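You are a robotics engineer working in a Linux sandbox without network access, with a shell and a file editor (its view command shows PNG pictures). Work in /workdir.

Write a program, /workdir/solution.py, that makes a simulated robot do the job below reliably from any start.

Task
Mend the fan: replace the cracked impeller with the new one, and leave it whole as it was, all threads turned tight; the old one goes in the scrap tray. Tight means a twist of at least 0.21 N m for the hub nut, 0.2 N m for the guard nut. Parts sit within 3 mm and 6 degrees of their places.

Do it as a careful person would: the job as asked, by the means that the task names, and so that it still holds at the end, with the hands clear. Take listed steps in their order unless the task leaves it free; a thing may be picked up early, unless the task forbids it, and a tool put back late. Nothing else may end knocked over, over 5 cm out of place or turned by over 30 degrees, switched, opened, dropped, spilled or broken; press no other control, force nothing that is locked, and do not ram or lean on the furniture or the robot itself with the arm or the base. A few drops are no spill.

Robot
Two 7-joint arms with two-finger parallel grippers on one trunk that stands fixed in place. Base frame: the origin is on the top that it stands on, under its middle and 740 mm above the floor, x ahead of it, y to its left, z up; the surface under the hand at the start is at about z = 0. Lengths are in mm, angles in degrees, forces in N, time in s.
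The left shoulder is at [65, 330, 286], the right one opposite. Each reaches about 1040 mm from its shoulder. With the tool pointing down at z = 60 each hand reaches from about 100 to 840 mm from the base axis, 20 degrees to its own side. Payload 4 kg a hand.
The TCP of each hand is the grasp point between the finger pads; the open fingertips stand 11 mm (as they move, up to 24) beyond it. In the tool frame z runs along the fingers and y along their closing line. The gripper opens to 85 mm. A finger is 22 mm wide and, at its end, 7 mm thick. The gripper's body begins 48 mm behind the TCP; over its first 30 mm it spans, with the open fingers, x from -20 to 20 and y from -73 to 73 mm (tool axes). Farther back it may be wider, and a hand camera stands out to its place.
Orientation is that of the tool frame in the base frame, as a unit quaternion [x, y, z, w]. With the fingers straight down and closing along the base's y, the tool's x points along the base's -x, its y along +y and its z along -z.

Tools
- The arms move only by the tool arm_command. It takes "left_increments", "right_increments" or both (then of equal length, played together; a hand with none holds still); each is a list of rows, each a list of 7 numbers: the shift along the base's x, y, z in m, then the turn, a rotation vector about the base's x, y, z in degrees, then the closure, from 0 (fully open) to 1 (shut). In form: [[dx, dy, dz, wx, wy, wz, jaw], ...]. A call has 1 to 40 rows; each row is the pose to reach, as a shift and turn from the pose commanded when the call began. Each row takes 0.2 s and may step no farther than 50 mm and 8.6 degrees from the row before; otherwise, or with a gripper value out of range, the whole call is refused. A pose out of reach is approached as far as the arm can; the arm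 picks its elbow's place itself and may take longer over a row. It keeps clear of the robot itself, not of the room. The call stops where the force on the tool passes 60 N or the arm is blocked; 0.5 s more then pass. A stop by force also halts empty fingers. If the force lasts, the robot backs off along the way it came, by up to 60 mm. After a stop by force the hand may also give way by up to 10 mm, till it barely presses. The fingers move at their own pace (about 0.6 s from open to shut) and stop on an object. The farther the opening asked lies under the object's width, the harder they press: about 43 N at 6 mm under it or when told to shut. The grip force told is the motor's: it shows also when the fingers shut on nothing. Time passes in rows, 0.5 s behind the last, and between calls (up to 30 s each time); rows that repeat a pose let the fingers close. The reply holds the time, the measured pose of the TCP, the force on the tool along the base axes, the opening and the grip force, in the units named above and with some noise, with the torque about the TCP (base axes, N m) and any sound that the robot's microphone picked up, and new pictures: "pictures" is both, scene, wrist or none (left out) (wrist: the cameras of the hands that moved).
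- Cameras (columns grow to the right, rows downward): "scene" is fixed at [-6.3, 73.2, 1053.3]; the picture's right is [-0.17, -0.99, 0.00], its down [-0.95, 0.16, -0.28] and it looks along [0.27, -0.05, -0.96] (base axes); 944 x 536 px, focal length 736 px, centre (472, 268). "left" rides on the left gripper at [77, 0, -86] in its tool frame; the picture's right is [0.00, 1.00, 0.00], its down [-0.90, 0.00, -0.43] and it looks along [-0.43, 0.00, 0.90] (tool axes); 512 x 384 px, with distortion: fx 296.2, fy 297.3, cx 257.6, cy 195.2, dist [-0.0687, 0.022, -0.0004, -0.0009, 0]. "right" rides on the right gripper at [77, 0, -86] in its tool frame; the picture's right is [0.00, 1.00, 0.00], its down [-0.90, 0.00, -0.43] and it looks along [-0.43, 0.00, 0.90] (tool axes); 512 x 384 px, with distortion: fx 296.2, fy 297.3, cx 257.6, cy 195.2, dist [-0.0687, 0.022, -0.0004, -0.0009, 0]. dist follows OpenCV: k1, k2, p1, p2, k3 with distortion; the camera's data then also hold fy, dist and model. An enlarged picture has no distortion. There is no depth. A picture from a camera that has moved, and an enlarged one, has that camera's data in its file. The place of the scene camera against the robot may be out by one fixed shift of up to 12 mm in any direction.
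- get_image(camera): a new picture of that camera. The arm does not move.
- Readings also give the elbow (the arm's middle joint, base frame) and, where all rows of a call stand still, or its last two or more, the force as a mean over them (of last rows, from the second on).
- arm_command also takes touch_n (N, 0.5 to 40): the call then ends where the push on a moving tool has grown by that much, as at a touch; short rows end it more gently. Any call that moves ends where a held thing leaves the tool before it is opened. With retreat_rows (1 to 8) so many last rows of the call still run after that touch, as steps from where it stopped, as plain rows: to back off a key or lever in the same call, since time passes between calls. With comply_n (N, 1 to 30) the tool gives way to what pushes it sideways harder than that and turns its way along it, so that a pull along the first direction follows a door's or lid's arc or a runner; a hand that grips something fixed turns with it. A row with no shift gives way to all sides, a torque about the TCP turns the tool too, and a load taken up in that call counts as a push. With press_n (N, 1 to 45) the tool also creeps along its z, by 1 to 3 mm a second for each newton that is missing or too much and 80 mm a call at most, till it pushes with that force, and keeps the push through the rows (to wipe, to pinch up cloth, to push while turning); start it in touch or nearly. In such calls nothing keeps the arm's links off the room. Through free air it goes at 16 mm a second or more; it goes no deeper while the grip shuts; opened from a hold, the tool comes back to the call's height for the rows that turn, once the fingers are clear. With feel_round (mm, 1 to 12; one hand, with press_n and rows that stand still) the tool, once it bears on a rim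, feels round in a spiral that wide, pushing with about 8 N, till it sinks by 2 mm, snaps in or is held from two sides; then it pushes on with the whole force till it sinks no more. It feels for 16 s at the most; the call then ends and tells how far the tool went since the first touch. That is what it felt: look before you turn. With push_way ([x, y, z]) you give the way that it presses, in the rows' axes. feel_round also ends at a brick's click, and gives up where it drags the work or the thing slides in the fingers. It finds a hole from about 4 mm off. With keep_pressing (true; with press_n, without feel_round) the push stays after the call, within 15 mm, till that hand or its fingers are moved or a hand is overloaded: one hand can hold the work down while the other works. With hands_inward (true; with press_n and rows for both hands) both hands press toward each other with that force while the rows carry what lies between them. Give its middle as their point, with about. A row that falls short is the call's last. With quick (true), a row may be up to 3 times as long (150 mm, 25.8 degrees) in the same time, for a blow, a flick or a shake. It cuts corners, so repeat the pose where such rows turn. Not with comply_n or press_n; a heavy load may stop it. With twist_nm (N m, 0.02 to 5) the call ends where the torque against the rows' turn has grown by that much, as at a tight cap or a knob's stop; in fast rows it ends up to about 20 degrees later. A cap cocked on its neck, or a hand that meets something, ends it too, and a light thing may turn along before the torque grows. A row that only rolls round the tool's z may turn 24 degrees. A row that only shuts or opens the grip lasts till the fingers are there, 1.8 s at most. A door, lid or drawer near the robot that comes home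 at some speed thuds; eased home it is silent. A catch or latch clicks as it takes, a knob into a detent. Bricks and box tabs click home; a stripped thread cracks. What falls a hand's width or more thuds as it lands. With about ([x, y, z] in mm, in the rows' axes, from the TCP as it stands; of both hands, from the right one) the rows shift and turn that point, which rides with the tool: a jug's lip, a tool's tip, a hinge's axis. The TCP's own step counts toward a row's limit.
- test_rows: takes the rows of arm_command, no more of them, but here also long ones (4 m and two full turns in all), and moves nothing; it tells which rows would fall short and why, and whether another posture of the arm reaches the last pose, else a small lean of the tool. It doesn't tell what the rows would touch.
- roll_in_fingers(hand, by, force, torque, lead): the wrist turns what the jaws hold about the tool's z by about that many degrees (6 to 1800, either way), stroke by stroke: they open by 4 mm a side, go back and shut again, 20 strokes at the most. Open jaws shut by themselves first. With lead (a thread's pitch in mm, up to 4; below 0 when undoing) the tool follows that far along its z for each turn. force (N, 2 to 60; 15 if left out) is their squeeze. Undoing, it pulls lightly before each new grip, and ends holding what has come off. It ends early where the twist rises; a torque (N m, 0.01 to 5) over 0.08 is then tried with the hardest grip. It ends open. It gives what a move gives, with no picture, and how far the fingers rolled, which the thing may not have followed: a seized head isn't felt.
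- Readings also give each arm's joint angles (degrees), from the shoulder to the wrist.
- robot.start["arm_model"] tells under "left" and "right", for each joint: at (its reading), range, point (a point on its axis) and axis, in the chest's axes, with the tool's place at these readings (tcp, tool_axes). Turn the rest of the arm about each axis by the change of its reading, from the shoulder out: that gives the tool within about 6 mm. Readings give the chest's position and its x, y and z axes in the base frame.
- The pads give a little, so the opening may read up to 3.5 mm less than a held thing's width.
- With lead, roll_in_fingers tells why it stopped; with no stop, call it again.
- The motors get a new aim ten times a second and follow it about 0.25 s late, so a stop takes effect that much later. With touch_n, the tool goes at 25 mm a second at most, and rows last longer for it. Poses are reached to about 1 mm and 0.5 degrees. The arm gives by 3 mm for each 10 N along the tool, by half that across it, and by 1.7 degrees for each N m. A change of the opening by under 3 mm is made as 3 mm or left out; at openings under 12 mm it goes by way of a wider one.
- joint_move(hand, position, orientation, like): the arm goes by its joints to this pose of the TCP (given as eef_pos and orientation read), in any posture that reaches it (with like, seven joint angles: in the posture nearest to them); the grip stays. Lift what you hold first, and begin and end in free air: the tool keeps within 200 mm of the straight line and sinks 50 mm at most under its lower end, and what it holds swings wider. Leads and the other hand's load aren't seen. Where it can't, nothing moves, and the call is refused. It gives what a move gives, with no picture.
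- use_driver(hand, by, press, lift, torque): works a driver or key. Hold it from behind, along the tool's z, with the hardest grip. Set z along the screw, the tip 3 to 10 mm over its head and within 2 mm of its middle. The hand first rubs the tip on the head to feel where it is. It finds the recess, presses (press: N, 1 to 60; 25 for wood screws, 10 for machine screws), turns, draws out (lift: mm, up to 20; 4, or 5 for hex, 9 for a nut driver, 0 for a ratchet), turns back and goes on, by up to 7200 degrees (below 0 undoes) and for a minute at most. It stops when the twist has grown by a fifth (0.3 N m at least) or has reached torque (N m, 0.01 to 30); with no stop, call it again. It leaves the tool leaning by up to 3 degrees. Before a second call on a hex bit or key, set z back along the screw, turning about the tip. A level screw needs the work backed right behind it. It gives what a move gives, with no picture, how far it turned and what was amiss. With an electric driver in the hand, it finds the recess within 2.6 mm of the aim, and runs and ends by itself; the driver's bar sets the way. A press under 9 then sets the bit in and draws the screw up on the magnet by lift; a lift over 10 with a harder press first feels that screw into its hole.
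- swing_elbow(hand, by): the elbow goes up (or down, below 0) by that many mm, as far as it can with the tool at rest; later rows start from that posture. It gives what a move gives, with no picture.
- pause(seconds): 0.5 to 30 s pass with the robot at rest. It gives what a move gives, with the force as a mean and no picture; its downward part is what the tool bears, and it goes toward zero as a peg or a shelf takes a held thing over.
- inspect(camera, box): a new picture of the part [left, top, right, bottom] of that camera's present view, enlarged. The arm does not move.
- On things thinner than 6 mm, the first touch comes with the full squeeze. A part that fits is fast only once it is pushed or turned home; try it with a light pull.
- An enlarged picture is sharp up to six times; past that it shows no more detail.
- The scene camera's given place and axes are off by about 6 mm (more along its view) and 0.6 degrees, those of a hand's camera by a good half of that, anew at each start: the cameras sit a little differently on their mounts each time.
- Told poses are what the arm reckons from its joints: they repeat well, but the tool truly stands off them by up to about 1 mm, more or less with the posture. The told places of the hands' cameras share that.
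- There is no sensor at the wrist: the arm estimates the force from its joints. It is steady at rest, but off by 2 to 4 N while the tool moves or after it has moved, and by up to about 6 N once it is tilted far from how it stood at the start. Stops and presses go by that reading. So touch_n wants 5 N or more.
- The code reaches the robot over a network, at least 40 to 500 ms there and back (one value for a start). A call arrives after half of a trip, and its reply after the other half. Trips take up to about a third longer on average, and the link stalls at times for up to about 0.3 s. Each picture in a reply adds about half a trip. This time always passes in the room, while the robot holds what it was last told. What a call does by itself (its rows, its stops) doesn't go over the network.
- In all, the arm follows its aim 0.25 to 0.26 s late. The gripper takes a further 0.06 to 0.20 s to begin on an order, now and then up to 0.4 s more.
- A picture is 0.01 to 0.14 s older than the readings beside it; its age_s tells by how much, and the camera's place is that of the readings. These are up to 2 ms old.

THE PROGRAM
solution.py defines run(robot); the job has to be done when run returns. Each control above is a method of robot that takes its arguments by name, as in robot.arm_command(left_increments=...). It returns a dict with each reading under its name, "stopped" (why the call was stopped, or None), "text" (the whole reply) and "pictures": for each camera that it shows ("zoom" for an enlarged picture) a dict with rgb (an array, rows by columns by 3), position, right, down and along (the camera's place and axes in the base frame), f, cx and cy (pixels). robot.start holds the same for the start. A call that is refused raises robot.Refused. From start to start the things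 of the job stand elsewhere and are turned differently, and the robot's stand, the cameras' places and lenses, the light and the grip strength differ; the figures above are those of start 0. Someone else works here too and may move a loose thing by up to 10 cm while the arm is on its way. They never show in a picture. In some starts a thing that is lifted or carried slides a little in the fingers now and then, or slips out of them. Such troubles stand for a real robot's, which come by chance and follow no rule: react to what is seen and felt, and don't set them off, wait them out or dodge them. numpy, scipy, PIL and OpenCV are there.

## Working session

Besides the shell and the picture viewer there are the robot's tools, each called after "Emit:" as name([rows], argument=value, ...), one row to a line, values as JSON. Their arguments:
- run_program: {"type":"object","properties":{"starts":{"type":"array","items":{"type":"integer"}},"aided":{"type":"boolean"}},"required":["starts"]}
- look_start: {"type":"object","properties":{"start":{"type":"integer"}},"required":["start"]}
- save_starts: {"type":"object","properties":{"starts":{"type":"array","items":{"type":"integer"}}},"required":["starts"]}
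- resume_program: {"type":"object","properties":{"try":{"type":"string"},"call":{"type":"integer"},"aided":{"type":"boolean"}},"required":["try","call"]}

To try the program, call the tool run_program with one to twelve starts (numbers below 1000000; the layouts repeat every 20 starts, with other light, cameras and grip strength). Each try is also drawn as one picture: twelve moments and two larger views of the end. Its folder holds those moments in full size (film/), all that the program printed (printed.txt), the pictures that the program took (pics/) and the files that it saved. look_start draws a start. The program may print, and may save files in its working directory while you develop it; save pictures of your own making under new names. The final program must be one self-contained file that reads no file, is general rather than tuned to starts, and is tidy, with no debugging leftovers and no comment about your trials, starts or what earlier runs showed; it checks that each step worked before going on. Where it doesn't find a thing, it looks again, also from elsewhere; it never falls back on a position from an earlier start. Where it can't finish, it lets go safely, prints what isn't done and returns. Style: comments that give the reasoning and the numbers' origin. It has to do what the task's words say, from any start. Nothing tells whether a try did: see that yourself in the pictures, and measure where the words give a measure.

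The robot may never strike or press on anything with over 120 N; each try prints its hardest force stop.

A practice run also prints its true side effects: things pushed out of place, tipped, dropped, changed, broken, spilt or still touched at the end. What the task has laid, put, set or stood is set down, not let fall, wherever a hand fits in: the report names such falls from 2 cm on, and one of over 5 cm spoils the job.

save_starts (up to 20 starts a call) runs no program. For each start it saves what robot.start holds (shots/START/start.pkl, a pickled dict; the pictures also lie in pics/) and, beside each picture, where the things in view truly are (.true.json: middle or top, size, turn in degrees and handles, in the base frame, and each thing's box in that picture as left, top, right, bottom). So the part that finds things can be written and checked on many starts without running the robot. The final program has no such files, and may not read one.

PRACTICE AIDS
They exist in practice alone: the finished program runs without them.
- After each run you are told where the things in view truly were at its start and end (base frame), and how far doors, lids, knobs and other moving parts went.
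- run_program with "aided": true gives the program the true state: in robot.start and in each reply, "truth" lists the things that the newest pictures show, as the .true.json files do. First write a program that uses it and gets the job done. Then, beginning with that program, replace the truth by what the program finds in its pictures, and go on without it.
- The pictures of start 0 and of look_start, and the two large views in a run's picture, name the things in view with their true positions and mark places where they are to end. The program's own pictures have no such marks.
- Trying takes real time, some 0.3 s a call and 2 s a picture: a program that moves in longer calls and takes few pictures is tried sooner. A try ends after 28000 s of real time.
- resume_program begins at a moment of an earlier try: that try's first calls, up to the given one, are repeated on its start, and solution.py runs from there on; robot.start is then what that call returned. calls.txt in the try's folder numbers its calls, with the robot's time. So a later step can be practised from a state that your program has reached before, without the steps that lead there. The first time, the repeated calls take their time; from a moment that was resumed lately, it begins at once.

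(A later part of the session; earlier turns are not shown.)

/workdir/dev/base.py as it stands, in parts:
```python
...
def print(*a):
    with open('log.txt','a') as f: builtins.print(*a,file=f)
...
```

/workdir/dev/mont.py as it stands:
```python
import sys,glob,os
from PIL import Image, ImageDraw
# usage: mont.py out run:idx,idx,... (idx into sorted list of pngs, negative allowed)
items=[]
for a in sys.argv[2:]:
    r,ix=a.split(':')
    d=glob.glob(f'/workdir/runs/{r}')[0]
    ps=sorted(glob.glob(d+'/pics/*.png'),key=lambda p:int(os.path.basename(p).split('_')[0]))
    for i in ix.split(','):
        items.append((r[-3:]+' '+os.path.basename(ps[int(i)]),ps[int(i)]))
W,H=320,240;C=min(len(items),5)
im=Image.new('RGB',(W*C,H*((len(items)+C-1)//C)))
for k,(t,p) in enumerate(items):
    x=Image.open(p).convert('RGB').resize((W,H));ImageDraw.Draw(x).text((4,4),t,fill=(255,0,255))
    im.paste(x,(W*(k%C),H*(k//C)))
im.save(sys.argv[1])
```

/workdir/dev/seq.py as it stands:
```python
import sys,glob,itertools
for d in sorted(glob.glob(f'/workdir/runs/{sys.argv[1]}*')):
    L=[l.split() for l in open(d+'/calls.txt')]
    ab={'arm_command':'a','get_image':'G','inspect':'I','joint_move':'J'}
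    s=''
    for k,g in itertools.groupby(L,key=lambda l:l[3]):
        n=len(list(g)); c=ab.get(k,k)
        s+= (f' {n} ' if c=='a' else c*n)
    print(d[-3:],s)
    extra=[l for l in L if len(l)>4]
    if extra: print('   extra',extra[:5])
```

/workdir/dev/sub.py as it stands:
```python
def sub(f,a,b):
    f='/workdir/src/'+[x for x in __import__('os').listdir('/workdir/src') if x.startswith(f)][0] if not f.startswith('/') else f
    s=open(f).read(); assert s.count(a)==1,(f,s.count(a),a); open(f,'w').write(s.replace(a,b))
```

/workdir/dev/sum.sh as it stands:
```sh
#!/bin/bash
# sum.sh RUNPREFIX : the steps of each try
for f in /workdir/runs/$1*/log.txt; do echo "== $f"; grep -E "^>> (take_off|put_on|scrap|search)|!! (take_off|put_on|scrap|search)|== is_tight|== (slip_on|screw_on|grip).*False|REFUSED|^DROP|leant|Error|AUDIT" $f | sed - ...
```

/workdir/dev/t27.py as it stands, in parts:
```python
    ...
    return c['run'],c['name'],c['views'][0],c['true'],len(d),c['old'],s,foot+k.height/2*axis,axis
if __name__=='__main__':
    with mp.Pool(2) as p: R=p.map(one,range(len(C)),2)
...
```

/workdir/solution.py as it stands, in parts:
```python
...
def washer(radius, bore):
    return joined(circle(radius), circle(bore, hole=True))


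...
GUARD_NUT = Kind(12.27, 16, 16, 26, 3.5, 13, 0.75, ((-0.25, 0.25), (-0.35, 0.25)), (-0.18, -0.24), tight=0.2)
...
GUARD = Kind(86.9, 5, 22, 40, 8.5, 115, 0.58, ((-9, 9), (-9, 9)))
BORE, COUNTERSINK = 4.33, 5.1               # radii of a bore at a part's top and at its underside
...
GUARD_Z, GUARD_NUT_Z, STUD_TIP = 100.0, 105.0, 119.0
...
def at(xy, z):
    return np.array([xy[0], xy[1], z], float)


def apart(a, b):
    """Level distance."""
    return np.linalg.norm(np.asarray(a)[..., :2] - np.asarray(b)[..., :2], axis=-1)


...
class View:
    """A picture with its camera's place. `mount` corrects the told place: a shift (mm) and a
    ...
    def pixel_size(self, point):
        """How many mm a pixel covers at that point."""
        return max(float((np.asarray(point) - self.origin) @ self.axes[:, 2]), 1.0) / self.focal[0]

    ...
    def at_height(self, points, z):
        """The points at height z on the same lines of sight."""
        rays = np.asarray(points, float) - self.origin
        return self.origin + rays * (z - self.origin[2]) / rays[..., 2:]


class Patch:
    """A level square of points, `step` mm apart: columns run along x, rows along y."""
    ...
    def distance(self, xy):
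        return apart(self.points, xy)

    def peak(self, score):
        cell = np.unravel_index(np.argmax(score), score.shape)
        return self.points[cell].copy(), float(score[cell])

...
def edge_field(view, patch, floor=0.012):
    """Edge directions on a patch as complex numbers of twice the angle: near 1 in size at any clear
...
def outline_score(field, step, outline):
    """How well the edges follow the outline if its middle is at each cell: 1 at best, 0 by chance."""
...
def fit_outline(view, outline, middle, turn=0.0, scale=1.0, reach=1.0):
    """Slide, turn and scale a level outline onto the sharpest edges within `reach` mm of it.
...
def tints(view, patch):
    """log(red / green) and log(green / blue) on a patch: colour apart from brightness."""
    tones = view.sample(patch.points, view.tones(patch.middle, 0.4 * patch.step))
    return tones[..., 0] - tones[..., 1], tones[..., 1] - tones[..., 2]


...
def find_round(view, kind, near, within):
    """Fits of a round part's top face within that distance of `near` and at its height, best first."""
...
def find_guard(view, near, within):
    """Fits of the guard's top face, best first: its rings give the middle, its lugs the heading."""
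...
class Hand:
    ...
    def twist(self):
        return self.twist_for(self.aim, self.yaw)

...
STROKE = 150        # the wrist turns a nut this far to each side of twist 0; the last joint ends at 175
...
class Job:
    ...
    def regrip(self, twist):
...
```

Emit:
run_program(starts=[114,122,125], aided=true)

```text
start 114: the program ran to its end; ended at 1475 s after 755 calls; force stops 0; side effects: none; picture: runs/027_start114/film.png
truly, at the start (base frame, mm): new impeller middle [363.0, -375.0, 14.0], turned 22.0 degrees; clamp collar middle [325.0, -120.0, 67.0], turned -90.0 degrees; fan guard middle [325.0, -120.0, 111.0], turned -90.0 degrees; hub nut middle [325.0, -120.0, 79.0], turned -90.0 degrees; guard nut middle [325.0, -20.0, 113.0], turned -90.0 degrees; guard nut middle [325.0, -220.0, 113.0], turned -90.0 degrees; cracked impeller middle [325.0, -122.0, 48.0], turned -90.0 degrees; fan scrap top [188.0, 146.0, 4.0], turned -67.0 degrees; freezer fan leaflet middle [570.0, -40.0, 133.0], turned -92.0 degrees
truly, at the end (base frame, mm): new impeller middle [326.0, -118.0, 48.0], turned 53.0 degrees; clamp collar middle [325.0, -119.0, 67.0], turned -90.0 degrees; fan guard middle [325.0, -120.0, 111.0], turned -90.0 degrees; hub nut middle [325.0, -120.0, 80.0], turned -156.0 degrees; guard nut middle [325.0, -20.0, 113.0], turned -179.0 degrees; guard nut middle [325.0, -220.0, 113.0], turned -89.0 degrees; cracked impeller middle [188.0, 145.0, 18.0], turned -54.0 degrees; fan scrap top [188.0, 146.0, 4.0], turned -67.0 degrees; freezer fan leaflet middle [570.0, -40.0, 133.0], turned -92.0 degrees; thumb nut middle [245.0, 568.0, 8.0], turned -90.0 degrees

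start 122: the program ran to its end; ended at 1291 s after 695 calls; force stops 0; side effects: none; picture: runs/027_start122/film.png
truly, at the start (base frame, mm): new impeller middle [301.0, -285.0, 14.0], turned -35.0 degrees; clamp collar middle [325.0, -20.0, 67.0], turned -90.0 degrees; fan guard middle [325.0, -20.0, 111.0], turned -90.0 degrees; hub nut middle [325.0, -20.0, 79.0], turned -90.0 degrees; guard nut middle [325.0, 80.0, 113.0], turned -90.0 degrees; guard nut middle [325.0, -120.0, 113.0], turned -90.0 degrees; cracked impeller middle [325.0, -22.0, 48.0], turned -90.0 degrees; fan scrap top [272.0, 234.0, 4.0], turned -65.0 degrees; scrap tray middle [272.0, 234.0, 14.0], turned -65.0 degrees; round punch middle [414.0, 433.0, 21.0], turned -90.0 degrees; square punch middle [476.0, 433.0, 21.0], turned -90.0 degrees; freezer fan leaflet middle [614.0, -32.0, 133.0], turned -86.0 degrees; round mould middle [330.0, 418.0, 10.0], turned -78.0 degrees; square mould middle [250.0, 417.0, 10.0], turned -78.0 degrees; square punch middle [414.0, 495.0, 21.0], turned -90.0 degrees; round punch middle [476.0, 495.0, 21.0], turned -90.0 degrees
truly, at the end (base frame, mm): new impeller middle [328.0, -21.0, 48.0], turned -19.0 degrees; clamp collar middle [325.0, -20.0, 67.0], turned -86.0 degrees; fan guard middle [324.0, -21.0, 111.0], turned -90.0 degrees; hub nut middle [325.0, -20.0, 80.0], turned -145.0 degrees; guard nut middle [325.0, 80.0, 113.0], turned 168.0 degrees; guard nut middle [325.0, -120.0, 113.0], turned -171.0 degrees; cracked impeller middle [272.0, 233.0, 18.0], turned -69.0 degrees; fan scrap top [272.0, 234.0, 4.0], turned -65.0 degrees; freezer fan leaflet middle [614.0, -32.0, 133.0], turned -86.0 degrees

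start 125: the program ran to its end; ended at 1480 s after 683 calls; force stops 0; side effects: none; picture: runs/027_start125/film.png
truly, at the start (base frame, mm): new impeller middle [384.0, -246.0, 14.0], turned 173.0 degrees; clamp collar middle [325.0, -20.0, 67.0], turned -90.0 degrees; fan guard middle [325.0, -20.0, 111.0], turned -90.0 degrees; hub nut middle [325.0, -20.0, 79.0], turned -90.0 degrees; guard nut middle [325.0, 80.0, 113.0], turned -90.0 degrees; guard nut middle [325.0, -120.0, 113.0], turned -90.0 degrees; cracked impeller middle [325.0, -22.0, 48.0], turned -90.0 degrees; fan scrap top [337.0, 254.0, 4.0], turned -97.0 degrees; scrap tray middle [337.0, 254.0, 14.0], turned -97.0 degrees; freezer fan leaflet middle [621.0, -61.0, 133.0], turned -91.0 degrees
truly, at the end (base frame, mm): new impeller middle [323.0, -20.0, 48.0], turned -164.0 degrees; clamp collar middle [325.0, -19.0, 67.0], turned -87.0 degrees; fan guard middle [325.0, -20.0, 111.0], turned -90.0 degrees; hub nut middle [325.0, -20.0, 80.0], turned -146.0 degrees; guard nut middle [325.0, 80.0, 113.0], turned -173.0 degrees; guard nut middle [325.0, -120.0, 113.0], turned -176.0 degrees; cracked impeller middle [337.0, 254.0, 18.0], turned -75.0 degrees; fan scrap top [337.0, 254.0, 4.0], turned -97.0 degrees; square mould middle [250.0, 573.0, 10.0], turned -84.0 degrees; freezer fan leaflet middle [621.0, -61.0, 133.0], turned -91.0 degrees
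```

```bash
cd /workdir; cp tmp/final_v1.py solution.py; dev/sum.sh 027; grep -n -E "^>> (slip_on|put_on)" runs/027_start114/log.txt | cut -c1-120
```

```text
== /workdir/runs/027_start114/log.txt
-guard nut|-guard nut|-guard|-hub nut|-collar|>> scrap []|+new impeller|+collar|+hub nut|True|+guard|+guard nut|True|+guard nut|!Mishap a part has left the fingers|>> search [guard nut<ASTRAY [ 328 -238 143 ]>]|+guard nut|True|
== /workdir/runs/027_start122/log.txt
-guard nut|-guard nut|-guard|-hub nut|-collar|>> scrap []|+new impeller|+collar|+hub nut|True|+guard|+guard nut|True|+guard nut|True|
== /workdir/runs/027_start125/log.txt
-guard nut|-guard nut|-guard|-hub nut|-collar|>> scrap []|+new impeller|+collar|+hub nut|True|+guard|+guard nut|True|+guard nut|True|
511:>> put_on [, new impeller<LAID [ 361.2 -377.6    0. ]>]
533:>> slip_on [, -157.96]
593:>> put_on [, collar<LAID [ 365.6 -559.5    0. ]>]
617:>> slip_on [, -141.58]
646:>> put_on [, hub nut<LAID [ 365.2 -499.7    0. ]>]
666:>> slip_on [, -141.58]
820:>> put_on [, guard<LAID [ 145.2 -619.7    0. ]>]
843:>> slip_on [, -181.68]
869:>> put_on [, guard nut<LAID [345.2 181.5   0. ]>]
891:>> slip_on [, -130.51]
1018:>> put_on [, guard nut<LAID [ 304.6 -520.2    0. ]>]
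1040:>> slip_on [, -137.40]
1089:>> put_on [, guard nut<LAID [ 333.4 -282.9    0. ]>]
1110:>> slip_on [, -137.40]
```

```bash
cd /workdir; cat dev/sub.py; cat > tmp/ed.py <<'EOF'
import sys; sys.path.insert(0,'/workdir/dev')
from sub import sub
sub('20','''        s2 = np.minimum(r2, 2.0)
''','''        s2 = np.minimum(r2, 2.0)        # the picture's corners are at 1.2; far beyond, the lens model fails
''')
sub('20','''        the same in shadow as in light."""
''','''        the same in shadow as in light. The 25 grey levels keep the grain of black things from counting."""
''')
sub('20','''    fine = max(0.12, 0.5 * view.pixel_size(middle))
''','''    fine = max(0.12, 0.5 * view.pixel_size(middle))     # half a pixel, but no finer than the poses repeat
''')
sub('20','''        change = np.zeros(4)
''','''        # Edges that disagree with the rest belong to other things, and count less with each round.
        change = np.zeros(4)
''')
sub('20','''    fits = []
    for _ in range(4):
''','''    fits = []
    # Shade and fingers may hide half of the outline. From 140 mm, a face 15 mm off that height is 11 % off in size.
    for _ in range(4):
''')
sub('20','''    if best < 0.3:
''','''    if best < 0.3:      # against the dark inside of the fan, only a third of the wires' edges may show
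''')
sub('40','''        cost = apart(points, near) + 6 *''','''        # Costs count as mm of way: up to 25 mm of spare room is worth a longer one.
        cost = apart(points, near) + 6 *''')
sub('45','''        cost = (300 * quarters''','''        # The weights only rank the grips: next comes not to repeat a miss, then to be square, upright and deep.
        cost = (300 * quarters''')
sub('50','''        middle = np.array([350.0, 0.0, GUARD_Z + GUARD.face])
''','''        middle, within = at((350, 0), GUARD_Z + GUARD.face), 850        # the circle in which the two arms work
''')
sub('50','find_guard(view, middle, 850)','find_guard(view, middle, within)')
sub('50','''        for _ in range(16):
            self.regrip(STROKE)''','''        for _ in range(16):     # twice the thread's length
            self.regrip(STROKE)''')
sub('50','''        print(f"The {nut.name} isn't tight''','''        # It is down as far as the pads can turn it, so the rest of the stack can still go on.
        print(f"The {nut.name} isn't tight''')
EOF
python3 tmp/ed.py; cat src/*.py > solution.py; python3 -m py_compile solution.py && diff tmp/final_v1.py solution.py; awk 'length>120' solution.py; cp solution.py tmp/final_v2.py; grep -n -i -E "open\(|pickle|truth|debug|TODO|trial" solution.py
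```

```text
def sub(f,a,b):
    f='/workdir/src/'+[x for x in __import__('os').listdir('/workdir/src') if x.startswith(f)][0] if not f.startswith('/') else f
    s=open(f).read(); assert s.count(a)==1,(f,s.count(a),a); open(f,'w').write(s.replace(a,b))
201c201
<         s2 = np.minimum(r2, 2.0)
---
>         s2 = np.minimum(r2, 2.0)        # the picture's corners are at 1.2; far beyond, the lens model fails
223c223
<         the same in shadow as in light."""
---
>         the same in shadow as in light. The 25 grey levels keep the grain of black things from counting."""
287c287
<     fine = max(0.12, 0.5 * view.pixel_size(middle))
---
>     fine = max(0.12, 0.5 * view.pixel_size(middle))     # half a pixel, but no finer than the poses repeat
301a302
>         # Edges that disagree with the rest belong to other things, and count less with each round.
352a354
>     # Shade and fingers may hide half of the outline. From 140 mm, a face 15 mm off that height is 11 % off in size.
370c372
<     if best < 0.3:
---
>     if best < 0.3:      # against the dark inside of the fan, only a third of the wires' edges may show
946a949
>         # Costs count as mm of way: up to 25 mm of spare room is worth a longer one.
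1013a1017
>         # The weights only rank the grips: next comes not to repeat a miss, then to be square, upright and deep.
1139c1143
<         middle = np.array([350.0, 0.0, GUARD_Z + GUARD.face])
---
>         middle, within = at((350, 0), GUARD_Z + GUARD.face), 850        # the circle in which the two arms work
1150c1154
<             for fit in find_guard(view, middle, 850):
---
>             for fit in find_guard(view, middle, within):
1569c1573
<         for _ in range(16):
---
>         for _ in range(16):     # twice the thread's length
1575a1580
>         # It is down as far as the pads can turn it, so the rest of the stack can still go on.
```

```bash
cd /workdir; python3 - <<'EOF'
import sys; sys.path.insert(0,'/workdir/dev')
from sub import sub
sub('45','next comes not to repeat a miss, then to be square, upright and deep.','after the quarter turns come a repeated miss, skew, tilt and twist.')
EOF
cat src/*.py > solution.py; python3 -m py_compile solution.py && cp solution.py tmp/final_v2.py; md5sum solution.py
```

```text
d1177169e9f91d125ade694cf3c0e4db  solution.py
```

Emit:
run_program(starts=[4136,5137,6138,7139,8140,9141,10142,11143,12144,13145])

```text
start 4136: the program ran to its end; ended at 1577 s after 840 calls; force stops 0; side effects: none; picture: runs/028_start4136/film.png
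truly, at the start (base frame, mm): new impeller middle [292.0, -424.0, 14.0], turned -52.0 degrees; clamp collar middle [325.0, -120.0, 67.0], turned -90.0 degrees; fan guard middle [325.0, -120.0, 111.0], turned -90.0 degrees; hub nut middle [325.0, -120.0, 79.0], turned -90.0 degrees; guard nut middle [325.0, -20.0, 113.0], turned -90.0 degrees; guard nut middle [325.0, -220.0, 113.0], turned -90.0 degrees; cracked impeller middle [325.0, -122.0, 48.0], turned -90.0 degrees; freezer fan leaflet middle [599.0, -14.0, 133.0], turned -91.0 degrees; square punch middle [476.0, 333.0, 21.0], turned -90.0 degrees
truly, at the end (base frame, mm): new impeller middle [327.0, -121.0, 48.0], turned -19.0 degrees; fan guard middle [325.0, -120.0, 111.0], turned -90.0 degrees; guard nut middle [325.0, -20.0, 113.0], turned -179.0 degrees; guard nut middle [325.0, -220.0, 113.0], turned -161.0 degrees; cracked impeller middle [222.0, 152.0, 18.0], turned -37.0 degrees; fan scrap top [220.0, 151.0, 4.0], turned -108.0 degrees; freezer fan leaflet middle [599.0, -14.0, 133.0], turned -91.0 degrees; thumb nut middle [245.0, 568.0, 8.0], turned -90.0 degrees; coil spring middle [245.0, 768.0, 25.0], turned -90.0 degrees

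start 5137: the program ran to its end; ended at 1402 s after 713 calls; force stops 0; side effects: none; picture: runs/028_start5137/film.png
truly, at the start (base frame, mm): new impeller middle [249.0, -334.0, 14.0], turned 119.0 degrees; clamp collar middle [325.0, -70.0, 67.0], turned -90.0 degrees; fan guard middle [325.0, -70.0, 111.0], turned -90.0 degrees; hub nut middle [325.0, -70.0, 79.0], turned -90.0 degrees; guard nut middle [325.0, 30.0, 113.0], turned -90.0 degrees; guard nut middle [325.0, -170.0, 113.0], turned -90.0 degrees; cracked impeller middle [325.0, -72.0, 48.0], turned -90.0 degrees; fan scrap top [347.0, 180.0, 4.0], turned -99.0 degrees; scrap tray middle [347.0, 180.0, 14.0], turned -99.0 degrees; freezer fan leaflet middle [595.0, -45.0, 133.0], turned -88.0 degrees
truly, at the end (base frame, mm): new impeller middle [323.0, -68.0, 48.0], turned 126.0 degrees; clamp collar middle [325.0, -70.0, 67.0], turned -91.0 degrees; fan guard middle [325.0, -70.0, 111.0], turned -89.0 degrees; hub nut middle [325.0, -70.0, 80.0], turned -150.0 degrees; guard nut middle [325.0, 30.0, 113.0], turned -167.0 degrees; guard nut middle [325.0, -170.0, 113.0], turned -148.0 degrees; cracked impeller middle [350.0, 177.0, 18.0], turned -74.0 degrees; fan scrap top [347.0, 180.0, 4.0], turned -99.0 degrees; freezer fan leaflet middle [595.0, -45.0, 133.0], turned -88.0 degrees; thumb nut middle [245.0, 618.0, 8.0], turned -90.0 degrees

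start 6138: the program ran to its end; ended at 2203 s after 1115 calls; force stops 0; side effects: none; picture: runs/028_start6138/film.png
truly, at the start (base frame, mm): new impeller middle [327.0, -230.0, 14.0], turned 126.0 degrees; clamp collar middle [325.0, 30.0, 67.0], turned -90.0 degrees; fan guard middle [325.0, 30.0, 111.0], turned -90.0 degrees; hub nut middle [325.0, 30.0, 79.0], turned -90.0 degrees; guard nut middle [325.0, 130.0, 113.0], turned -90.0 degrees; guard nut middle [325.0, -70.0, 113.0], turned -90.0 degrees; cracked impeller middle [325.0, 28.0, 48.0], turned -90.0 degrees; fan scrap top [243.0, 319.0, 4.0], turned -94.0 degrees; freezer fan leaflet middle [591.0, -37.0, 133.0], turned -80.0 degrees; scrap tray middle [243.0, 319.0, 14.0], turned -94.0 degrees; round punch middle [414.0, 483.0, 21.0], turned -90.0 degrees; round mould middle [330.0, 468.0, 10.0], turned -78.0 degrees; square punch middle [476.0, 483.0, 21.0], turned -90.0 degrees; square mould middle [250.0, 468.0, 10.0], turned -78.0 degrees; square punch middle [414.0, 545.0, 21.0], turned -90.0 degrees
truly, at the end (base frame, mm): new impeller middle [324.0, 32.0, 48.0], turned 125.0 degrees; clamp collar middle [325.0, 31.0, 67.0], turned -88.0 degrees; fan guard middle [325.0, 29.0, 111.0], turned -90.0 degrees; hub nut middle [325.0, 30.0, 80.0], turned -142.0 degrees; guard nut middle [325.0, 130.0, 113.0], turned 41.0 degrees; guard nut middle [325.0, -70.0, 113.0], turned -161.0 degrees; cracked impeller middle [244.0, 319.0, 18.0], turned -89.0 degrees; fan scrap top [243.0, 319.0, 4.0], turned -94.0 degrees; freezer fan leaflet middle [591.0, -37.0, 133.0], turned -80.0 degrees; round mould middle [249.0, 545.0, 10.0], turned -99.0 degrees

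start 7139: the program ran to its end; ended at 1455 s after 845 calls; force stops 0; side effects: none; picture: runs/028_start7139/film.png
truly, at the start (base frame, mm): new impeller middle [369.0, -281.0, 14.0], turned 170.0 degrees; clamp collar middle [325.0, -20.0, 67.0], turned -90.0 degrees; fan guard middle [325.0, -20.0, 111.0], turned -90.0 degrees; hub nut middle [325.0, -20.0, 79.0], turned -90.0 degrees; guard nut middle [325.0, 80.0, 113.0], turned -90.0 degrees; guard nut middle [325.0, -120.0, 113.0], turned -90.0 degrees; cracked impeller middle [325.0, -22.0, 48.0], turned -90.0 degrees; fan scrap top [243.0, 247.0, 4.0], turned -93.0 degrees; freezer fan leaflet middle [622.0, -57.0, 133.0], turned -89.0 degrees; scrap tray middle [243.0, 247.0, 14.0], turned -93.0 degrees; round punch middle [414.0, 433.0, 21.0], turned -90.0 degrees; square punch middle [476.0, 433.0, 21.0], turned -90.0 degrees; round mould middle [330.0, 418.0, 10.0], turned -78.0 degrees; square mould middle [250.0, 418.0, 10.0], turned -78.0 degrees; square punch middle [414.0, 495.0, 21.0], turned -90.0 degrees; round punch middle [476.0, 495.0, 21.0], turned -90.0 degrees
truly, at the end (base frame, mm): new impeller middle [323.0, -20.0, 48.0], turned -162.0 degrees; clamp collar middle [325.0, -20.0, 67.0], turned -89.0 degrees; fan guard middle [324.0, -21.0, 111.0], turned -90.0 degrees; hub nut middle [325.0, -20.0, 80.0], turned -145.0 degrees; guard nut middle [325.0, 80.0, 113.0], turned 139.0 degrees; guard nut middle [325.0, -120.0, 113.0], turned -167.0 degrees; cracked impeller middle [245.0, 244.0, 18.0], turned -66.0 degrees; fan scrap top [243.0, 247.0, 4.0], turned -93.0 degrees; thumb nut middle [245.0, 668.0, 8.0], turned -90.0 degrees; square mould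 middle [249.0, 573.0, 10.0], turned -84.0 degrees

start 8140: the program ran to its end; ended at 1389 s after 704 calls; force stops 0; side effects: none; picture: runs/028_start8140/film.png
truly, at the start (base frame, mm): new impeller middle [210.0, -241.0, 14.0], turned 176.0 degrees; clamp collar middle [325.0, 80.0, 67.0], turned -90.0 degrees; fan guard middle [325.0, 80.0, 111.0], turned -90.0 degrees; guard nut middle [325.0, 180.0, 113.0], turned -90.0 degrees; guard nut middle [325.0, -20.0, 113.0], turned -90.0 degrees; cracked impeller middle [325.0, 78.0, 48.0], turned -90.0 degrees; fan scrap top [275.0, 341.0, 4.0], turned -101.0 degrees; square punch middle [476.0, 533.0, 21.0], turned -90.0 degrees; round punch middle [414.0, 533.0, 21.0], turned -90.0 degrees; freezer fan leaflet middle [583.0, 30.0, 133.0], turned -90.0 degrees; round punch middle [476.0, 595.0, 21.0], turned -90.0 degrees; square punch middle [414.0, 595.0, 21.0], turned -90.0 degrees; round mould middle [330.0, 518.0, 10.0], turned -78.0 degrees; scrap tray middle [275.0, 341.0, 14.0], turned -101.0 degrees; square punch middle [476.0, 657.0, 21.0], turned -90.0 degrees; square mould middle [330.0, 595.0, 10.0], turned -99.0 degrees
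truly, at the end (base frame, mm): new impeller middle [324.0, 82.0, 48.0], turned 126.0 degrees; fan guard middle [325.0, 80.0, 111.0], turned -90.0 degrees; guard nut middle [325.0, 180.0, 113.0], turned 177.0 degrees; guard nut middle [325.0, -20.0, 113.0], turned -163.0 degrees; cracked impeller middle [277.0, 342.0, 18.0], turned -75.0 degrees; fan scrap top [275.0, 341.0, 4.0], turned -101.0 degrees; freezer fan leaflet middle [583.0, 30.0, 133.0], turned -90.0 degrees; round mould middle [250.0, 595.0, 10.0], turned -99.0 degrees; square mould middle [250.0, 673.0, 10.0], turned -84.0 degrees

start 9141: the program ran to its end; ended at 1266 s after 694 calls; force stops 0; side effects: none; picture: runs/028_start9141/film.png
truly, at the start (base frame, mm): new impeller middle [262.0, -351.0, 14.0], turned -45.0 degrees; clamp collar middle [325.0, -20.0, 67.0], turned -90.0 degrees; fan guard middle [325.0, -20.0, 111.0], turned -90.0 degrees; hub nut middle [325.0, -20.0, 79.0], turned -90.0 degrees; guard nut middle [325.0, 80.0, 113.0], turned -90.0 degrees; guard nut middle [325.0, -120.0, 113.0], turned -90.0 degrees; cracked impeller middle [325.0, -22.0, 48.0], turned -90.0 degrees; fan scrap top [260.0, 261.0, 4.0], turned -96.0 degrees; freezer fan leaflet middle [573.0, 2.0, 133.0], turned -85.0 degrees; scrap tray middle [260.0, 261.0, 14.0], turned -96.0 degrees; round punch middle [414.0, 433.0, 21.0], turned -90.0 degrees; square punch middle [476.0, 433.0, 21.0], turned -90.0 degrees; round mould middle [330.0, 418.0, 10.0], turned -78.0 degrees
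truly, at the end (base frame, mm): new impeller middle [325.0, -22.0, 48.0], turned -90.0 degrees; clamp collar middle [325.0, -19.0, 67.0], turned -56.0 degrees; fan guard middle [325.0, -20.0, 111.0], turned -89.0 degrees; hub nut middle [325.0, -20.0, 80.0], turned -145.0 degrees; guard nut middle [325.0, 80.0, 113.0], turned -177.0 degrees; guard nut middle [325.0, -120.0, 113.0], turned -172.0 degrees; cracked impeller middle [262.0, 261.0, 18.0], turned -87.0 degrees; fan scrap top [260.0, 261.0, 4.0], turned -96.0 degrees; freezer fan leaflet middle [573.0, 2.0, 133.0], turned -85.0 degrees

start 10142: the program ran to its end; ended at 1350 s after 680 calls; force stops 0; side effects: none; picture: runs/028_start10142/film.png
truly, at the start (base frame, mm): new impeller middle [301.0, -285.0, 14.0], turned -35.0 degrees; clamp collar middle [325.0, -20.0, 67.0], turned -90.0 degrees; fan guard middle [325.0, -20.0, 111.0], turned -90.0 degrees; hub nut middle [325.0, -20.0, 79.0], turned -90.0 degrees; guard nut middle [325.0, 80.0, 113.0], turned -90.0 degrees; guard nut middle [325.0, -120.0, 113.0], turned -90.0 degrees; cracked impeller middle [325.0, -22.0, 48.0], turned -90.0 degrees; fan scrap top [272.0, 234.0, 4.0], turned -65.0 degrees; freezer fan leaflet middle [614.0, -32.0, 133.0], turned -86.0 degrees; scrap tray middle [272.0, 234.0, 14.0], turned -65.0 degrees; round punch middle [414.0, 433.0, 21.0], turned -90.0 degrees; square punch middle [476.0, 433.0, 21.0], turned -90.0 degrees; round mould middle [330.0, 418.0, 10.0], turned -78.0 degrees
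truly, at the end (base frame, mm): new impeller middle [327.0, -20.0, 48.0], turned -19.0 degrees; clamp collar middle [325.0, -20.0, 67.0], turned -88.0 degrees; fan guard middle [324.0, -19.0, 111.0], turned -90.0 degrees; hub nut middle [325.0, -20.0, 80.0], turned -147.0 degrees; guard nut middle [325.0, 80.0, 113.0], turned -173.0 degrees; guard nut middle [325.0, -120.0, 113.0], turned -175.0 degrees; cracked impeller middle [274.0, 233.0, 18.0], turned -69.0 degrees; fan scrap top [272.0, 234.0, 4.0], turned -65.0 degrees; freezer fan leaflet middle [614.0, -32.0, 133.0], turned -86.0 degrees

start 11143: the program ran to its end; ended at 1196 s after 679 calls; force stops 0; side effects: none; picture: runs/028_start11143/film.png
truly, at the start (base frame, mm): new impeller middle [315.0, -259.0, 14.0], turned 149.0 degrees; clamp collar middle [325.0, -20.0, 67.0], turned -90.0 degrees; fan guard middle [325.0, -20.0, 111.0], turned -90.0 degrees; hub nut middle [325.0, -20.0, 79.0], turned -90.0 degrees; guard nut middle [325.0, 80.0, 113.0], turned -90.0 degrees; guard nut middle [325.0, -120.0, 113.0], turned -90.0 degrees; cracked impeller middle [325.0, -22.0, 48.0], turned -90.0 degrees; freezer fan leaflet middle [567.0, -103.0, 133.0], turned -89.0 degrees; scrap tray middle [228.0, 241.0, 14.0], turned -97.0 degrees; round punch middle [414.0, 433.0, 21.0], turned -90.0 degrees; square punch middle [476.0, 433.0, 21.0], turned -90.0 degrees; round mould middle [330.0, 418.0, 10.0], turned -78.0 degrees; square mould middle [250.0, 418.0, 10.0], turned -78.0 degrees; square punch middle [414.0, 495.0, 21.0], turned -90.0 degrees; round punch middle [476.0, 495.0, 21.0], turned -90.0 degrees
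truly, at the end (base frame, mm): new impeller middle [323.0, -21.0, 48.0], turned -161.0 degrees; clamp collar middle [325.0, -20.0, 67.0], turned -86.0 degrees; fan guard middle [324.0, -19.0, 111.0], turned -90.0 degrees; hub nut middle [325.0, -20.0, 80.0], turned -143.0 degrees; guard nut middle [325.0, 80.0, 113.0], turned -167.0 degrees; guard nut middle [325.0, -120.0, 113.0], turned -173.0 degrees; cracked impeller middle [230.0, 238.0, 18.0], turned -66.0 degrees; fan scrap top [228.0, 241.0, 4.0], turned -97.0 degrees; freezer fan leaflet middle [567.0, -103.0, 133.0], turned -89.0 degrees

start 12144: the program ran to its end; ended at 1382 s after 753 calls; force stops 0; side effects: none; picture: runs/028_start12144/film.png
truly, at the start (base frame, mm): new impeller middle [194.0, -154.0, 14.0], turned -158.0 degrees; clamp collar middle [325.0, 80.0, 67.0], turned -90.0 degrees; fan guard middle [325.0, 80.0, 111.0], turned -90.0 degrees; hub nut middle [325.0, 80.0, 79.0], turned -90.0 degrees; guard nut middle [325.0, 180.0, 113.0], turned -90.0 degrees; guard nut middle [325.0, -20.0, 113.0], turned -90.0 degrees; cracked impeller middle [325.0, 78.0, 48.0], turned -90.0 degrees; fan scrap top [345.0, 325.0, 4.0], turned -98.0 degrees; freezer fan leaflet middle [590.0, -41.0, 133.0], turned -81.0 degrees; scrap tray middle [345.0, 325.0, 14.0], turned -98.0 degrees; round punch middle [414.0, 533.0, 21.0], turned -90.0 degrees; square punch middle [476.0, 533.0, 21.0], turned -90.0 degrees; round mould middle [330.0, 518.0, 10.0], turned -78.0 degrees
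truly, at the end (base frame, mm): new impeller middle [325.0, 78.0, 48.0], turned -88.0 degrees; clamp collar middle [325.0, 80.0, 67.0], turned -62.0 degrees; fan guard middle [324.0, 80.0, 111.0], turned -90.0 degrees; hub nut middle [325.0, 80.0, 80.0], turned -142.0 degrees; guard nut middle [325.0, 180.0, 113.0], turned 176.0 degrees; guard nut middle [325.0, -20.0, 113.0], turned -156.0 degrees; cracked impeller middle [343.0, 323.0, 18.0], turned -80.0 degrees; fan scrap top [345.0, 325.0, 4.0], turned -98.0 degrees; freezer fan leaflet middle [590.0, -41.0, 133.0], turned -81.0 degrees; round mould middle [249.0, 595.0, 10.0], turned -99.0 degrees; square mould middle [249.0, 673.0, 10.0], turned -84.0 degrees

start 13145: the program ran to its end; ended at 1430 s after 727 calls; force stops 0; side effects: none; picture: runs/028_start13145/film.png
truly, at the start (base frame, mm): new impeller middle [384.0, -245.0, 14.0], turned 173.0 degrees; clamp collar middle [325.0, -20.0, 67.0], turned -90.0 degrees; fan guard middle [325.0, -20.0, 111.0], turned -90.0 degrees; hub nut middle [325.0, -20.0, 79.0], turned -90.0 degrees; guard nut middle [325.0, 80.0, 113.0], turned -90.0 degrees; guard nut middle [325.0, -120.0, 113.0], turned -90.0 degrees; cracked impeller middle [325.0, -22.0, 48.0], turned -90.0 degrees; fan scrap top [337.0, 254.0, 4.0], turned -97.0 degrees; freezer fan leaflet middle [621.0, -61.0, 133.0], turned -91.0 degrees; scrap tray middle [337.0, 254.0, 14.0], turned -97.0 degrees
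truly, at the end (base frame, mm): new impeller middle [323.0, -20.0, 48.0], turned -164.0 degrees; clamp collar middle [325.0, -20.0, 67.0], turned -88.0 degrees; fan guard middle [325.0, -20.0, 111.0], turned -90.0 degrees; hub nut middle [325.0, -20.0, 80.0], turned -146.0 degrees; guard nut middle [325.0, 80.0, 113.0], turned -177.0 degrees; guard nut middle [325.0, -120.0, 113.0], turned 168.0 degrees; cracked impeller middle [338.0, 251.0, 18.0], turned -75.0 degrees; fan scrap top [337.0, 254.0, 4.0], turned -97.0 degrees; thumb nut middle [245.0, 668.0, 8.0], turned -90.0 degrees; square mould middle [249.0, 573.0, 10.0], turned -84.0 degrees
```

```bash
cd /workdir; for d in runs/028_*; do echo "$d printed: [$(cat $d/printed.txt)]"; done; sed -i "s/print(d\[-3:\],s)/print(d.split('start')[-1],s.split('JGJGJGGJ')[-1])/" dev/seq.py; python3 dev/seq.py 028
```

```text
runs/028_start10142 printed: []
runs/028_start11143 printed: []
runs/028_start12144 printed: []
runs/028_start13145 printed: []
runs/028_start4136 printed: []
runs/028_start5137 printed: []
runs/028_start6138 printed: []
runs/028_start7139 printed: []
runs/028_start8140 printed: []
runs/028_start9141 printed: []
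10142  2 I 59 J 2 I 61 G 18 I 65 J 2 I 16 JGJ 3 IG 16 I 3 JGJ 2 IG 8 I 9 IG 4 I 8 I 8 I 4 I 8 I 90 I 4 G 6 G 9 G 3 I 8 I 85 I 3 I 8 I 91 I 2 JIIG 1 
11143  2 I 63 I 68 G 17 J 2 I 67 I 15 JGJ 3 IG 15 I 3 JGJ 2 IG 8 I 9 IG 4 I 8 I 9 I 4 I 8 I 88 I 4 G 8 G 9 G 3 I 8 I 78 I 3 I 8 I 89 I 2 JIIG 1 
12144  2 I 69 I 65 G 20 I 66 I 18 JGJ 3 IG 13 I 3 JGJ 2 J 2 IG 7 JJJ 1 I 8 IG 1 JJ 3 IG 14 J 2 I 10 JGIIIIIIIIIJIJIJIJIJIJ 2 I 8 I 7 I 4 I 7 I 95 I 4 G 7 G 8 G 3 I 7 I 86 I 3 I 8 I 91 I 2 JIIG 1 
13145  2 I 64 J 2 I 61 G 17 I 66 I 19 JGJ 3 IG 14 I 3 JGJ 2 IG 6 I 9 IG 4 I 8 I 7 I 4 I 6 I 83 I 3 J 2 G 6 G 8 G 2 J 2 I 8 I 89 I 3 I 9 JGIIIIIIIIIJIJIJIJIJIJ 3 I 17 I 8 I 87 I 2 JIIG 1 
4136  2 I 62 J 2 I 56 G 20 I 66 I 17 JGJ 3 IG 15 I 3 JGJ 2 IG 6 I 9 IG 4 I 3 JGIIIIIIIIIJIJIJIJIJIJIJIJIJIJIJIJIJIJIJIJGIIIIIIIIIJIJIJIJIJIJIJIJIJIJIJIJIJIJIJIJGIIIIIIIIIJIJIJIJIJIJIJIJIJIJIJIJIJIJIJIJGIIIIIIIIIJIJIJIJIJIJ 3 I 15 I 8 I 11 I 3 J 2 I 8 I 87 I 3 J 2 G 6 G 9 G 2 J 2 I 6 I 85 I 3 I 6 I 85 I 2 JIIG 1 
5137  2 I 66 J 2 I 68 G 19 I 70 I 18 JGJ 3 IG 14 I 3 JGJ 2 J 2 IG 8 JJ 1 I 11 IG 1 J 3 I 7 I 11 I 4 I 8 I 87 I 3 J 2 G 6 G 9 G 2 J 2 I 8 I 88 I 3 I 8 I 92 I 2 JIIG 1 
6138  2 I 63 I 64 G 17 J 2 I 67 I 17 JGJ 3 IG 16 I 3 JGJ 2 IG 8 I 9 IG 4 I 8 I 7 I 4 I 8 I 76 I 4 G 6 G 9 G 3 I 11 JGIIIIIIIIIJIJIJIJIJIJIJIJIJIJIJIJIJIJIJIJGIIIIIIIIIJIJIJIJIJIJIJIJIJIJIJIJIJIJIJIJGIIIIIIIIIJIJIJIJIJIJIJIJIJIJIJIJIJIJIJIJGIIIIIIIIIJIJIJIJIJIJIJIJIJIJIJIJIJIJIJIJGIIIIIIIIIJIJIJIJIJIJIJIJIJIJIJ 2 JJJ 4 I 9 JJ 12 JGIIIIIIIIIJIJIJIJIJIJ 4 I 8 JJJJJ 7 JJJJ 2 I 3 JGIIIIIIIIIJIJIJIJIJIJ 2 I 3 JJJ 3 I 9 JJ 2 JJJJJ 7 JJJJ 2 JGIIIIIIIIIJIJIJIJIJIJ 3 I 9 JJJJJJ 7 JJJJJ 2 I 3 JGIIIIIIIIIJIJIJIJIJIJ 2 I 8 I 91 I 3 I 7 I 83 I 2 JIIG 1 
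7139  2 I 61 I 61 JGIIIIIIIIIJIJIJIJIJIJ 2 G 18 I 64 J 2 I 17 JGJ 3 IG 15 I 3 JGJ 2 IG 8 I 9 IG 4 I 8 I 9 I 4 I 8 I 84 I 3 J 2 G 9 JGJIJIJIJIJIJ 2 G 8 G 7 G 3 I 3 JJJ 5 I 9 JJ 2 JJJJJ 7 JJJJ 2 JGIIIIIIIIIJIJIJIJIJIJ 3 I 10 JJJJJ 7 JJJJ 2 I 7 I 7 I 104 I 3 I 8 I 88 I 2 JIIG 1 
8140  2 I 64 I 62 G 18 I 67 I 16 JGJ 3 IG 13 I 3 JGJ 2 J 2 IG 6 JJJ 1 I 8 IG 1 JJ 2 J 2 IG 13 I 6 I 9 I 4 I 8 I 91 I 4 G 7 G 8 G 3 I 8 I 93 I 3 I 8 I 85 I 2 JIIG 1 
9141  2 I 64 J 2 I 64 G 18 I 66 J 2 I 19 JGJ 3 IG 14 I 3 JGJ 2 J 2 IG 6 JJ 1 I 9 IG 1 J 3 I 3 JGIIIIIIIIIJIJIJIJIJIJ 2 I 6 I 9 I 4 I 8 I 78 I 4 G 7 G 8 G 3 I 8 I 79 I 3 I 8 I 81 I 2 JIIG 1 
```

```bash
cd /workdir; cat > dev/ev.py <<'EOF'
import sys,glob,os
from PIL import Image, ImageDraw
# the pictures round each search, without its tiles and side views
items=[]
for r in sys.argv[2:]:
    d=f'/workdir/runs/{r}'
    L=[l.split()[3] for l in open(d+'/calls.txt')]
    ps=sorted([p for p in glob.glob(d+'/pics/*.png') if not os.path.basename(p).startswith('000')],key=lambda p:int(os.path.basename(p).split('_')[0]))
    idx=[i for i,c in enumerate(L) if c in('get_image','inspect')]
    assert len(idx)==len(ps),(len(idx),len(ps))
    tops=[k for k,i in enumerate(idx) if k>14 and L[i]=='get_image' and L[i-1]=='joint_move' and i+2<len(L) and 'inspect' in L[i+1:i+3] and L[i+1]!='arm_command']
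    close=[k for k,i in enumerate(idx) if L[i-1]=='arm_command']
    keep=set(tops)
    for t in tops:
        keep.add(max(k for k in close if k<t)); keep.add(min(k for k in close if k>t))
    items+=[(r.split('start')[1]+f' c{idx[k]+1}',ps[k]) for k in sorted(keep)]
W,H=266,200;C=6
im=Image.new('RGB',(W*C,H*((len(items)+C-1)//C)))
for k,(t,p) in enumerate(items):
    x=Image.open(p).convert('RGB').resize((W,H),Image.LANCZOS);ImageDraw.Draw(x).text((4,4),t,fill=(255,0,255))
    im.paste(x,(W*(k%C),H*(k//C)))
im.save(sys.argv[1]); print(len(items))
EOF
python3 dev/ev.py tmp/m1.png 028_start4136 028_start6138; python3 dev/ev.py tmp/m2.png 028_start7139 028_start9141 028_start12144 028_start13145
```

```text
24
18
```

View /workdir/tmp/m1.png

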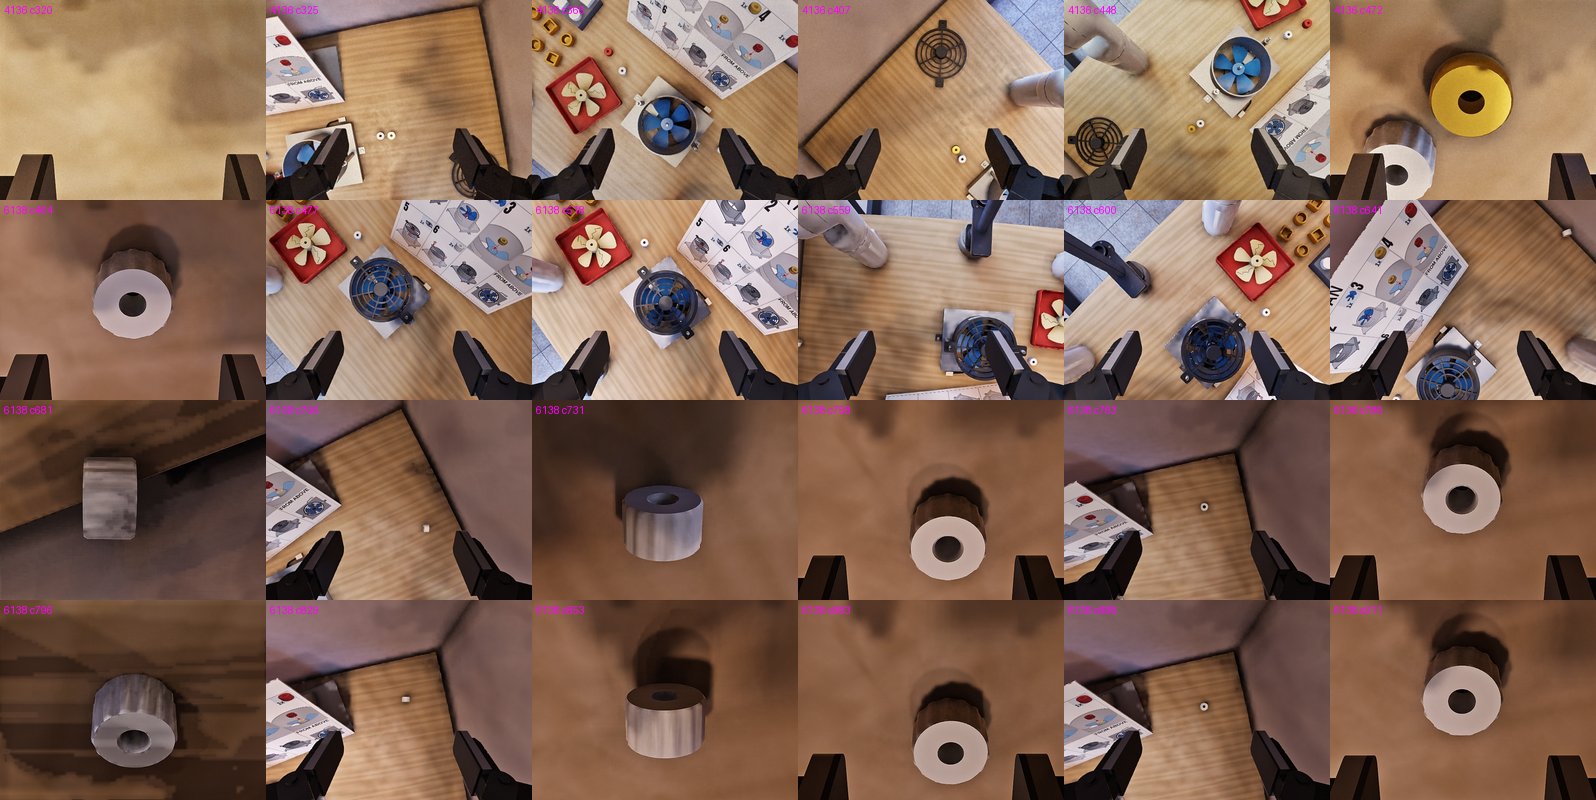

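View /workdir/tmp/m2.png

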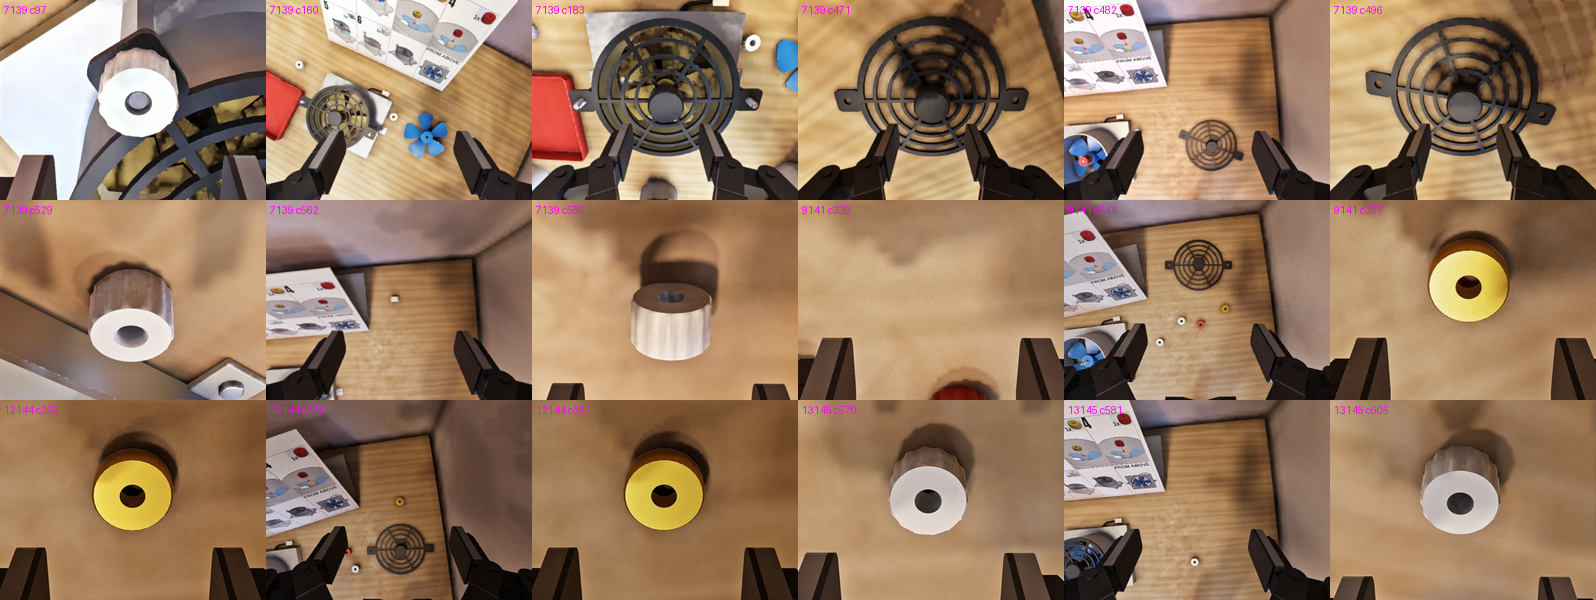

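```bash
cd /workdir; cat > dev/t30.py <<'EOF'
import sys,glob,os,json
sys.path.insert(0,'/workdir')
from solution import *
from PIL import Image
def pics(r):
    d=f'/workdir/runs/{r}'
    L=[l.split()[3] for l in open(d+'/calls.txt')]
    ps=sorted([p for p in glob.glob(d+'/pics/*.png') if not os.path.basename(p).startswith('000')],key=lambda p:int(os.path.basename(p).split('_')[0]))
    return dict(zip([i+1 for i,c in enumerate(L) if c in('get_image','inspect')],ps))
def load(p):
    j=json.load(open(p[:-4]+'.json')); j['rgb']=np.array(Image.open(p).convert('RGB')); return j
if __name__=='__main__':
    P=pics('028_start6138')
    print({k:v for k,v in load(P[883]).items() if k!='rgb'})
    for c in (464,758,786,883,911):
        v=View(load(P[c])); k=GUARD_NUT
        near=v.at_height(v.origin+v.axes@[*(v.size/2-v.centre)/v.focal,1],16)
        step=float(np.clip(0.8*v.pixel_size(near),0.3,1.0)); patch=Patch(near,40,step)
        s=outline_score(edge_field(v,patch),step,washer(k.radius,BORE)); m,b=patch.peak(s)
        f=fit_outline(v,washer(k.radius,BORE),m)
        ring=(patch.distance(m)>5.3)&(patch.distance(m)<9)
        print(c,'off',round(float(apart(m,near)),1),'score',round(b,2),'tint',[round(float(t[ring].mean()),3) for t in tints(v,patch)],'scale',round(f.scale,3),'share',round(f.share,2),len(find_round(v,k,near,15)))
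EOF
python3 dev/t30.py
```

```text
{'position': [665.4, -492.8, 166.6], 'right': [-0.5368, -0.8437, 0.0005], 'down': [-0.7616, 0.4849, 0.4299], 'along': [-0.3629, 0.2304, -0.9029], 'f': 1010.0, 'cx': 262.9, 'cy': 161.6, 'age_s': 0.097}
464 off 1.6 score 0.95 tint [0.106, -0.025] scale 1.027 share 0.94 1
758 off 19.3 score 0.95 tint [0.126, 0.052] scale 1.031 share 0.74 0
786 off 0.7 score 0.93 tint [0.129, 0.051] scale 1.028 share 0.76 1
883 off 21.4 score 0.99 tint [0.126, 0.052] scale 1.028 share 0.98 0
911 off 0.7 score 0.98 tint [0.13, 0.051] scale 1.028 share 0.96 1
```

```bash
cd /workdir; python3 dev/mont.py tmp/m1.png 028_start4136:-16,-13 028_start8140:-16,-13; python3 - <<'EOF'
for r,a,b in (('028_start7139',471,482),('028_start12144',359,371),('028_start13145',570,581)):
    L=[l.split() for l in open(f'/workdir/runs/{r}/calls.txt')]
    print(r,' | '.join(f'{L[i][0]} {float(L[i][1])-float(L[i-1][1]):.1f} {L[i][3][:3]}' for i in range(a-1,b)))
EOF
cat > solution.py <<'EOF'
def run(robot):
    print([l for l in robot.start["text"].split("\n") if l.startswith(("right_eef", "right_width", "stopped", "sound"))])
EOF
```

```text
028_start7139 471 0.1 get | 472 1.1 arm | 473 2.0 arm | 474 1.1 arm | 475 1.8 arm | 476 1.3 arm | 477 1.2 arm | 478 1.2 arm | 479 2.1 arm | 480 1.2 arm | 481 2.3 joi | 482 0.0 get
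028_start12144 359 0.2 ins | 360 1.2 arm | 361 0.9 arm | 362 0.9 arm | 363 2.1 arm | 364 1.3 arm | 365 1.9 arm | 366 1.3 arm | 367 1.4 arm | 368 2.2 arm | 369 1.8 arm | 370 2.8 joi | 371 0.2 get
028_start13145 570 0.3 ins | 571 1.3 arm | 572 1.7 arm | 573 1.3 arm | 574 2.2 arm | 575 1.3 arm | 576 1.4 arm | 577 2.1 arm | 578 2.8 arm | 579 1.4 arm | 580 2.5 joi | 581 0.2 get
```

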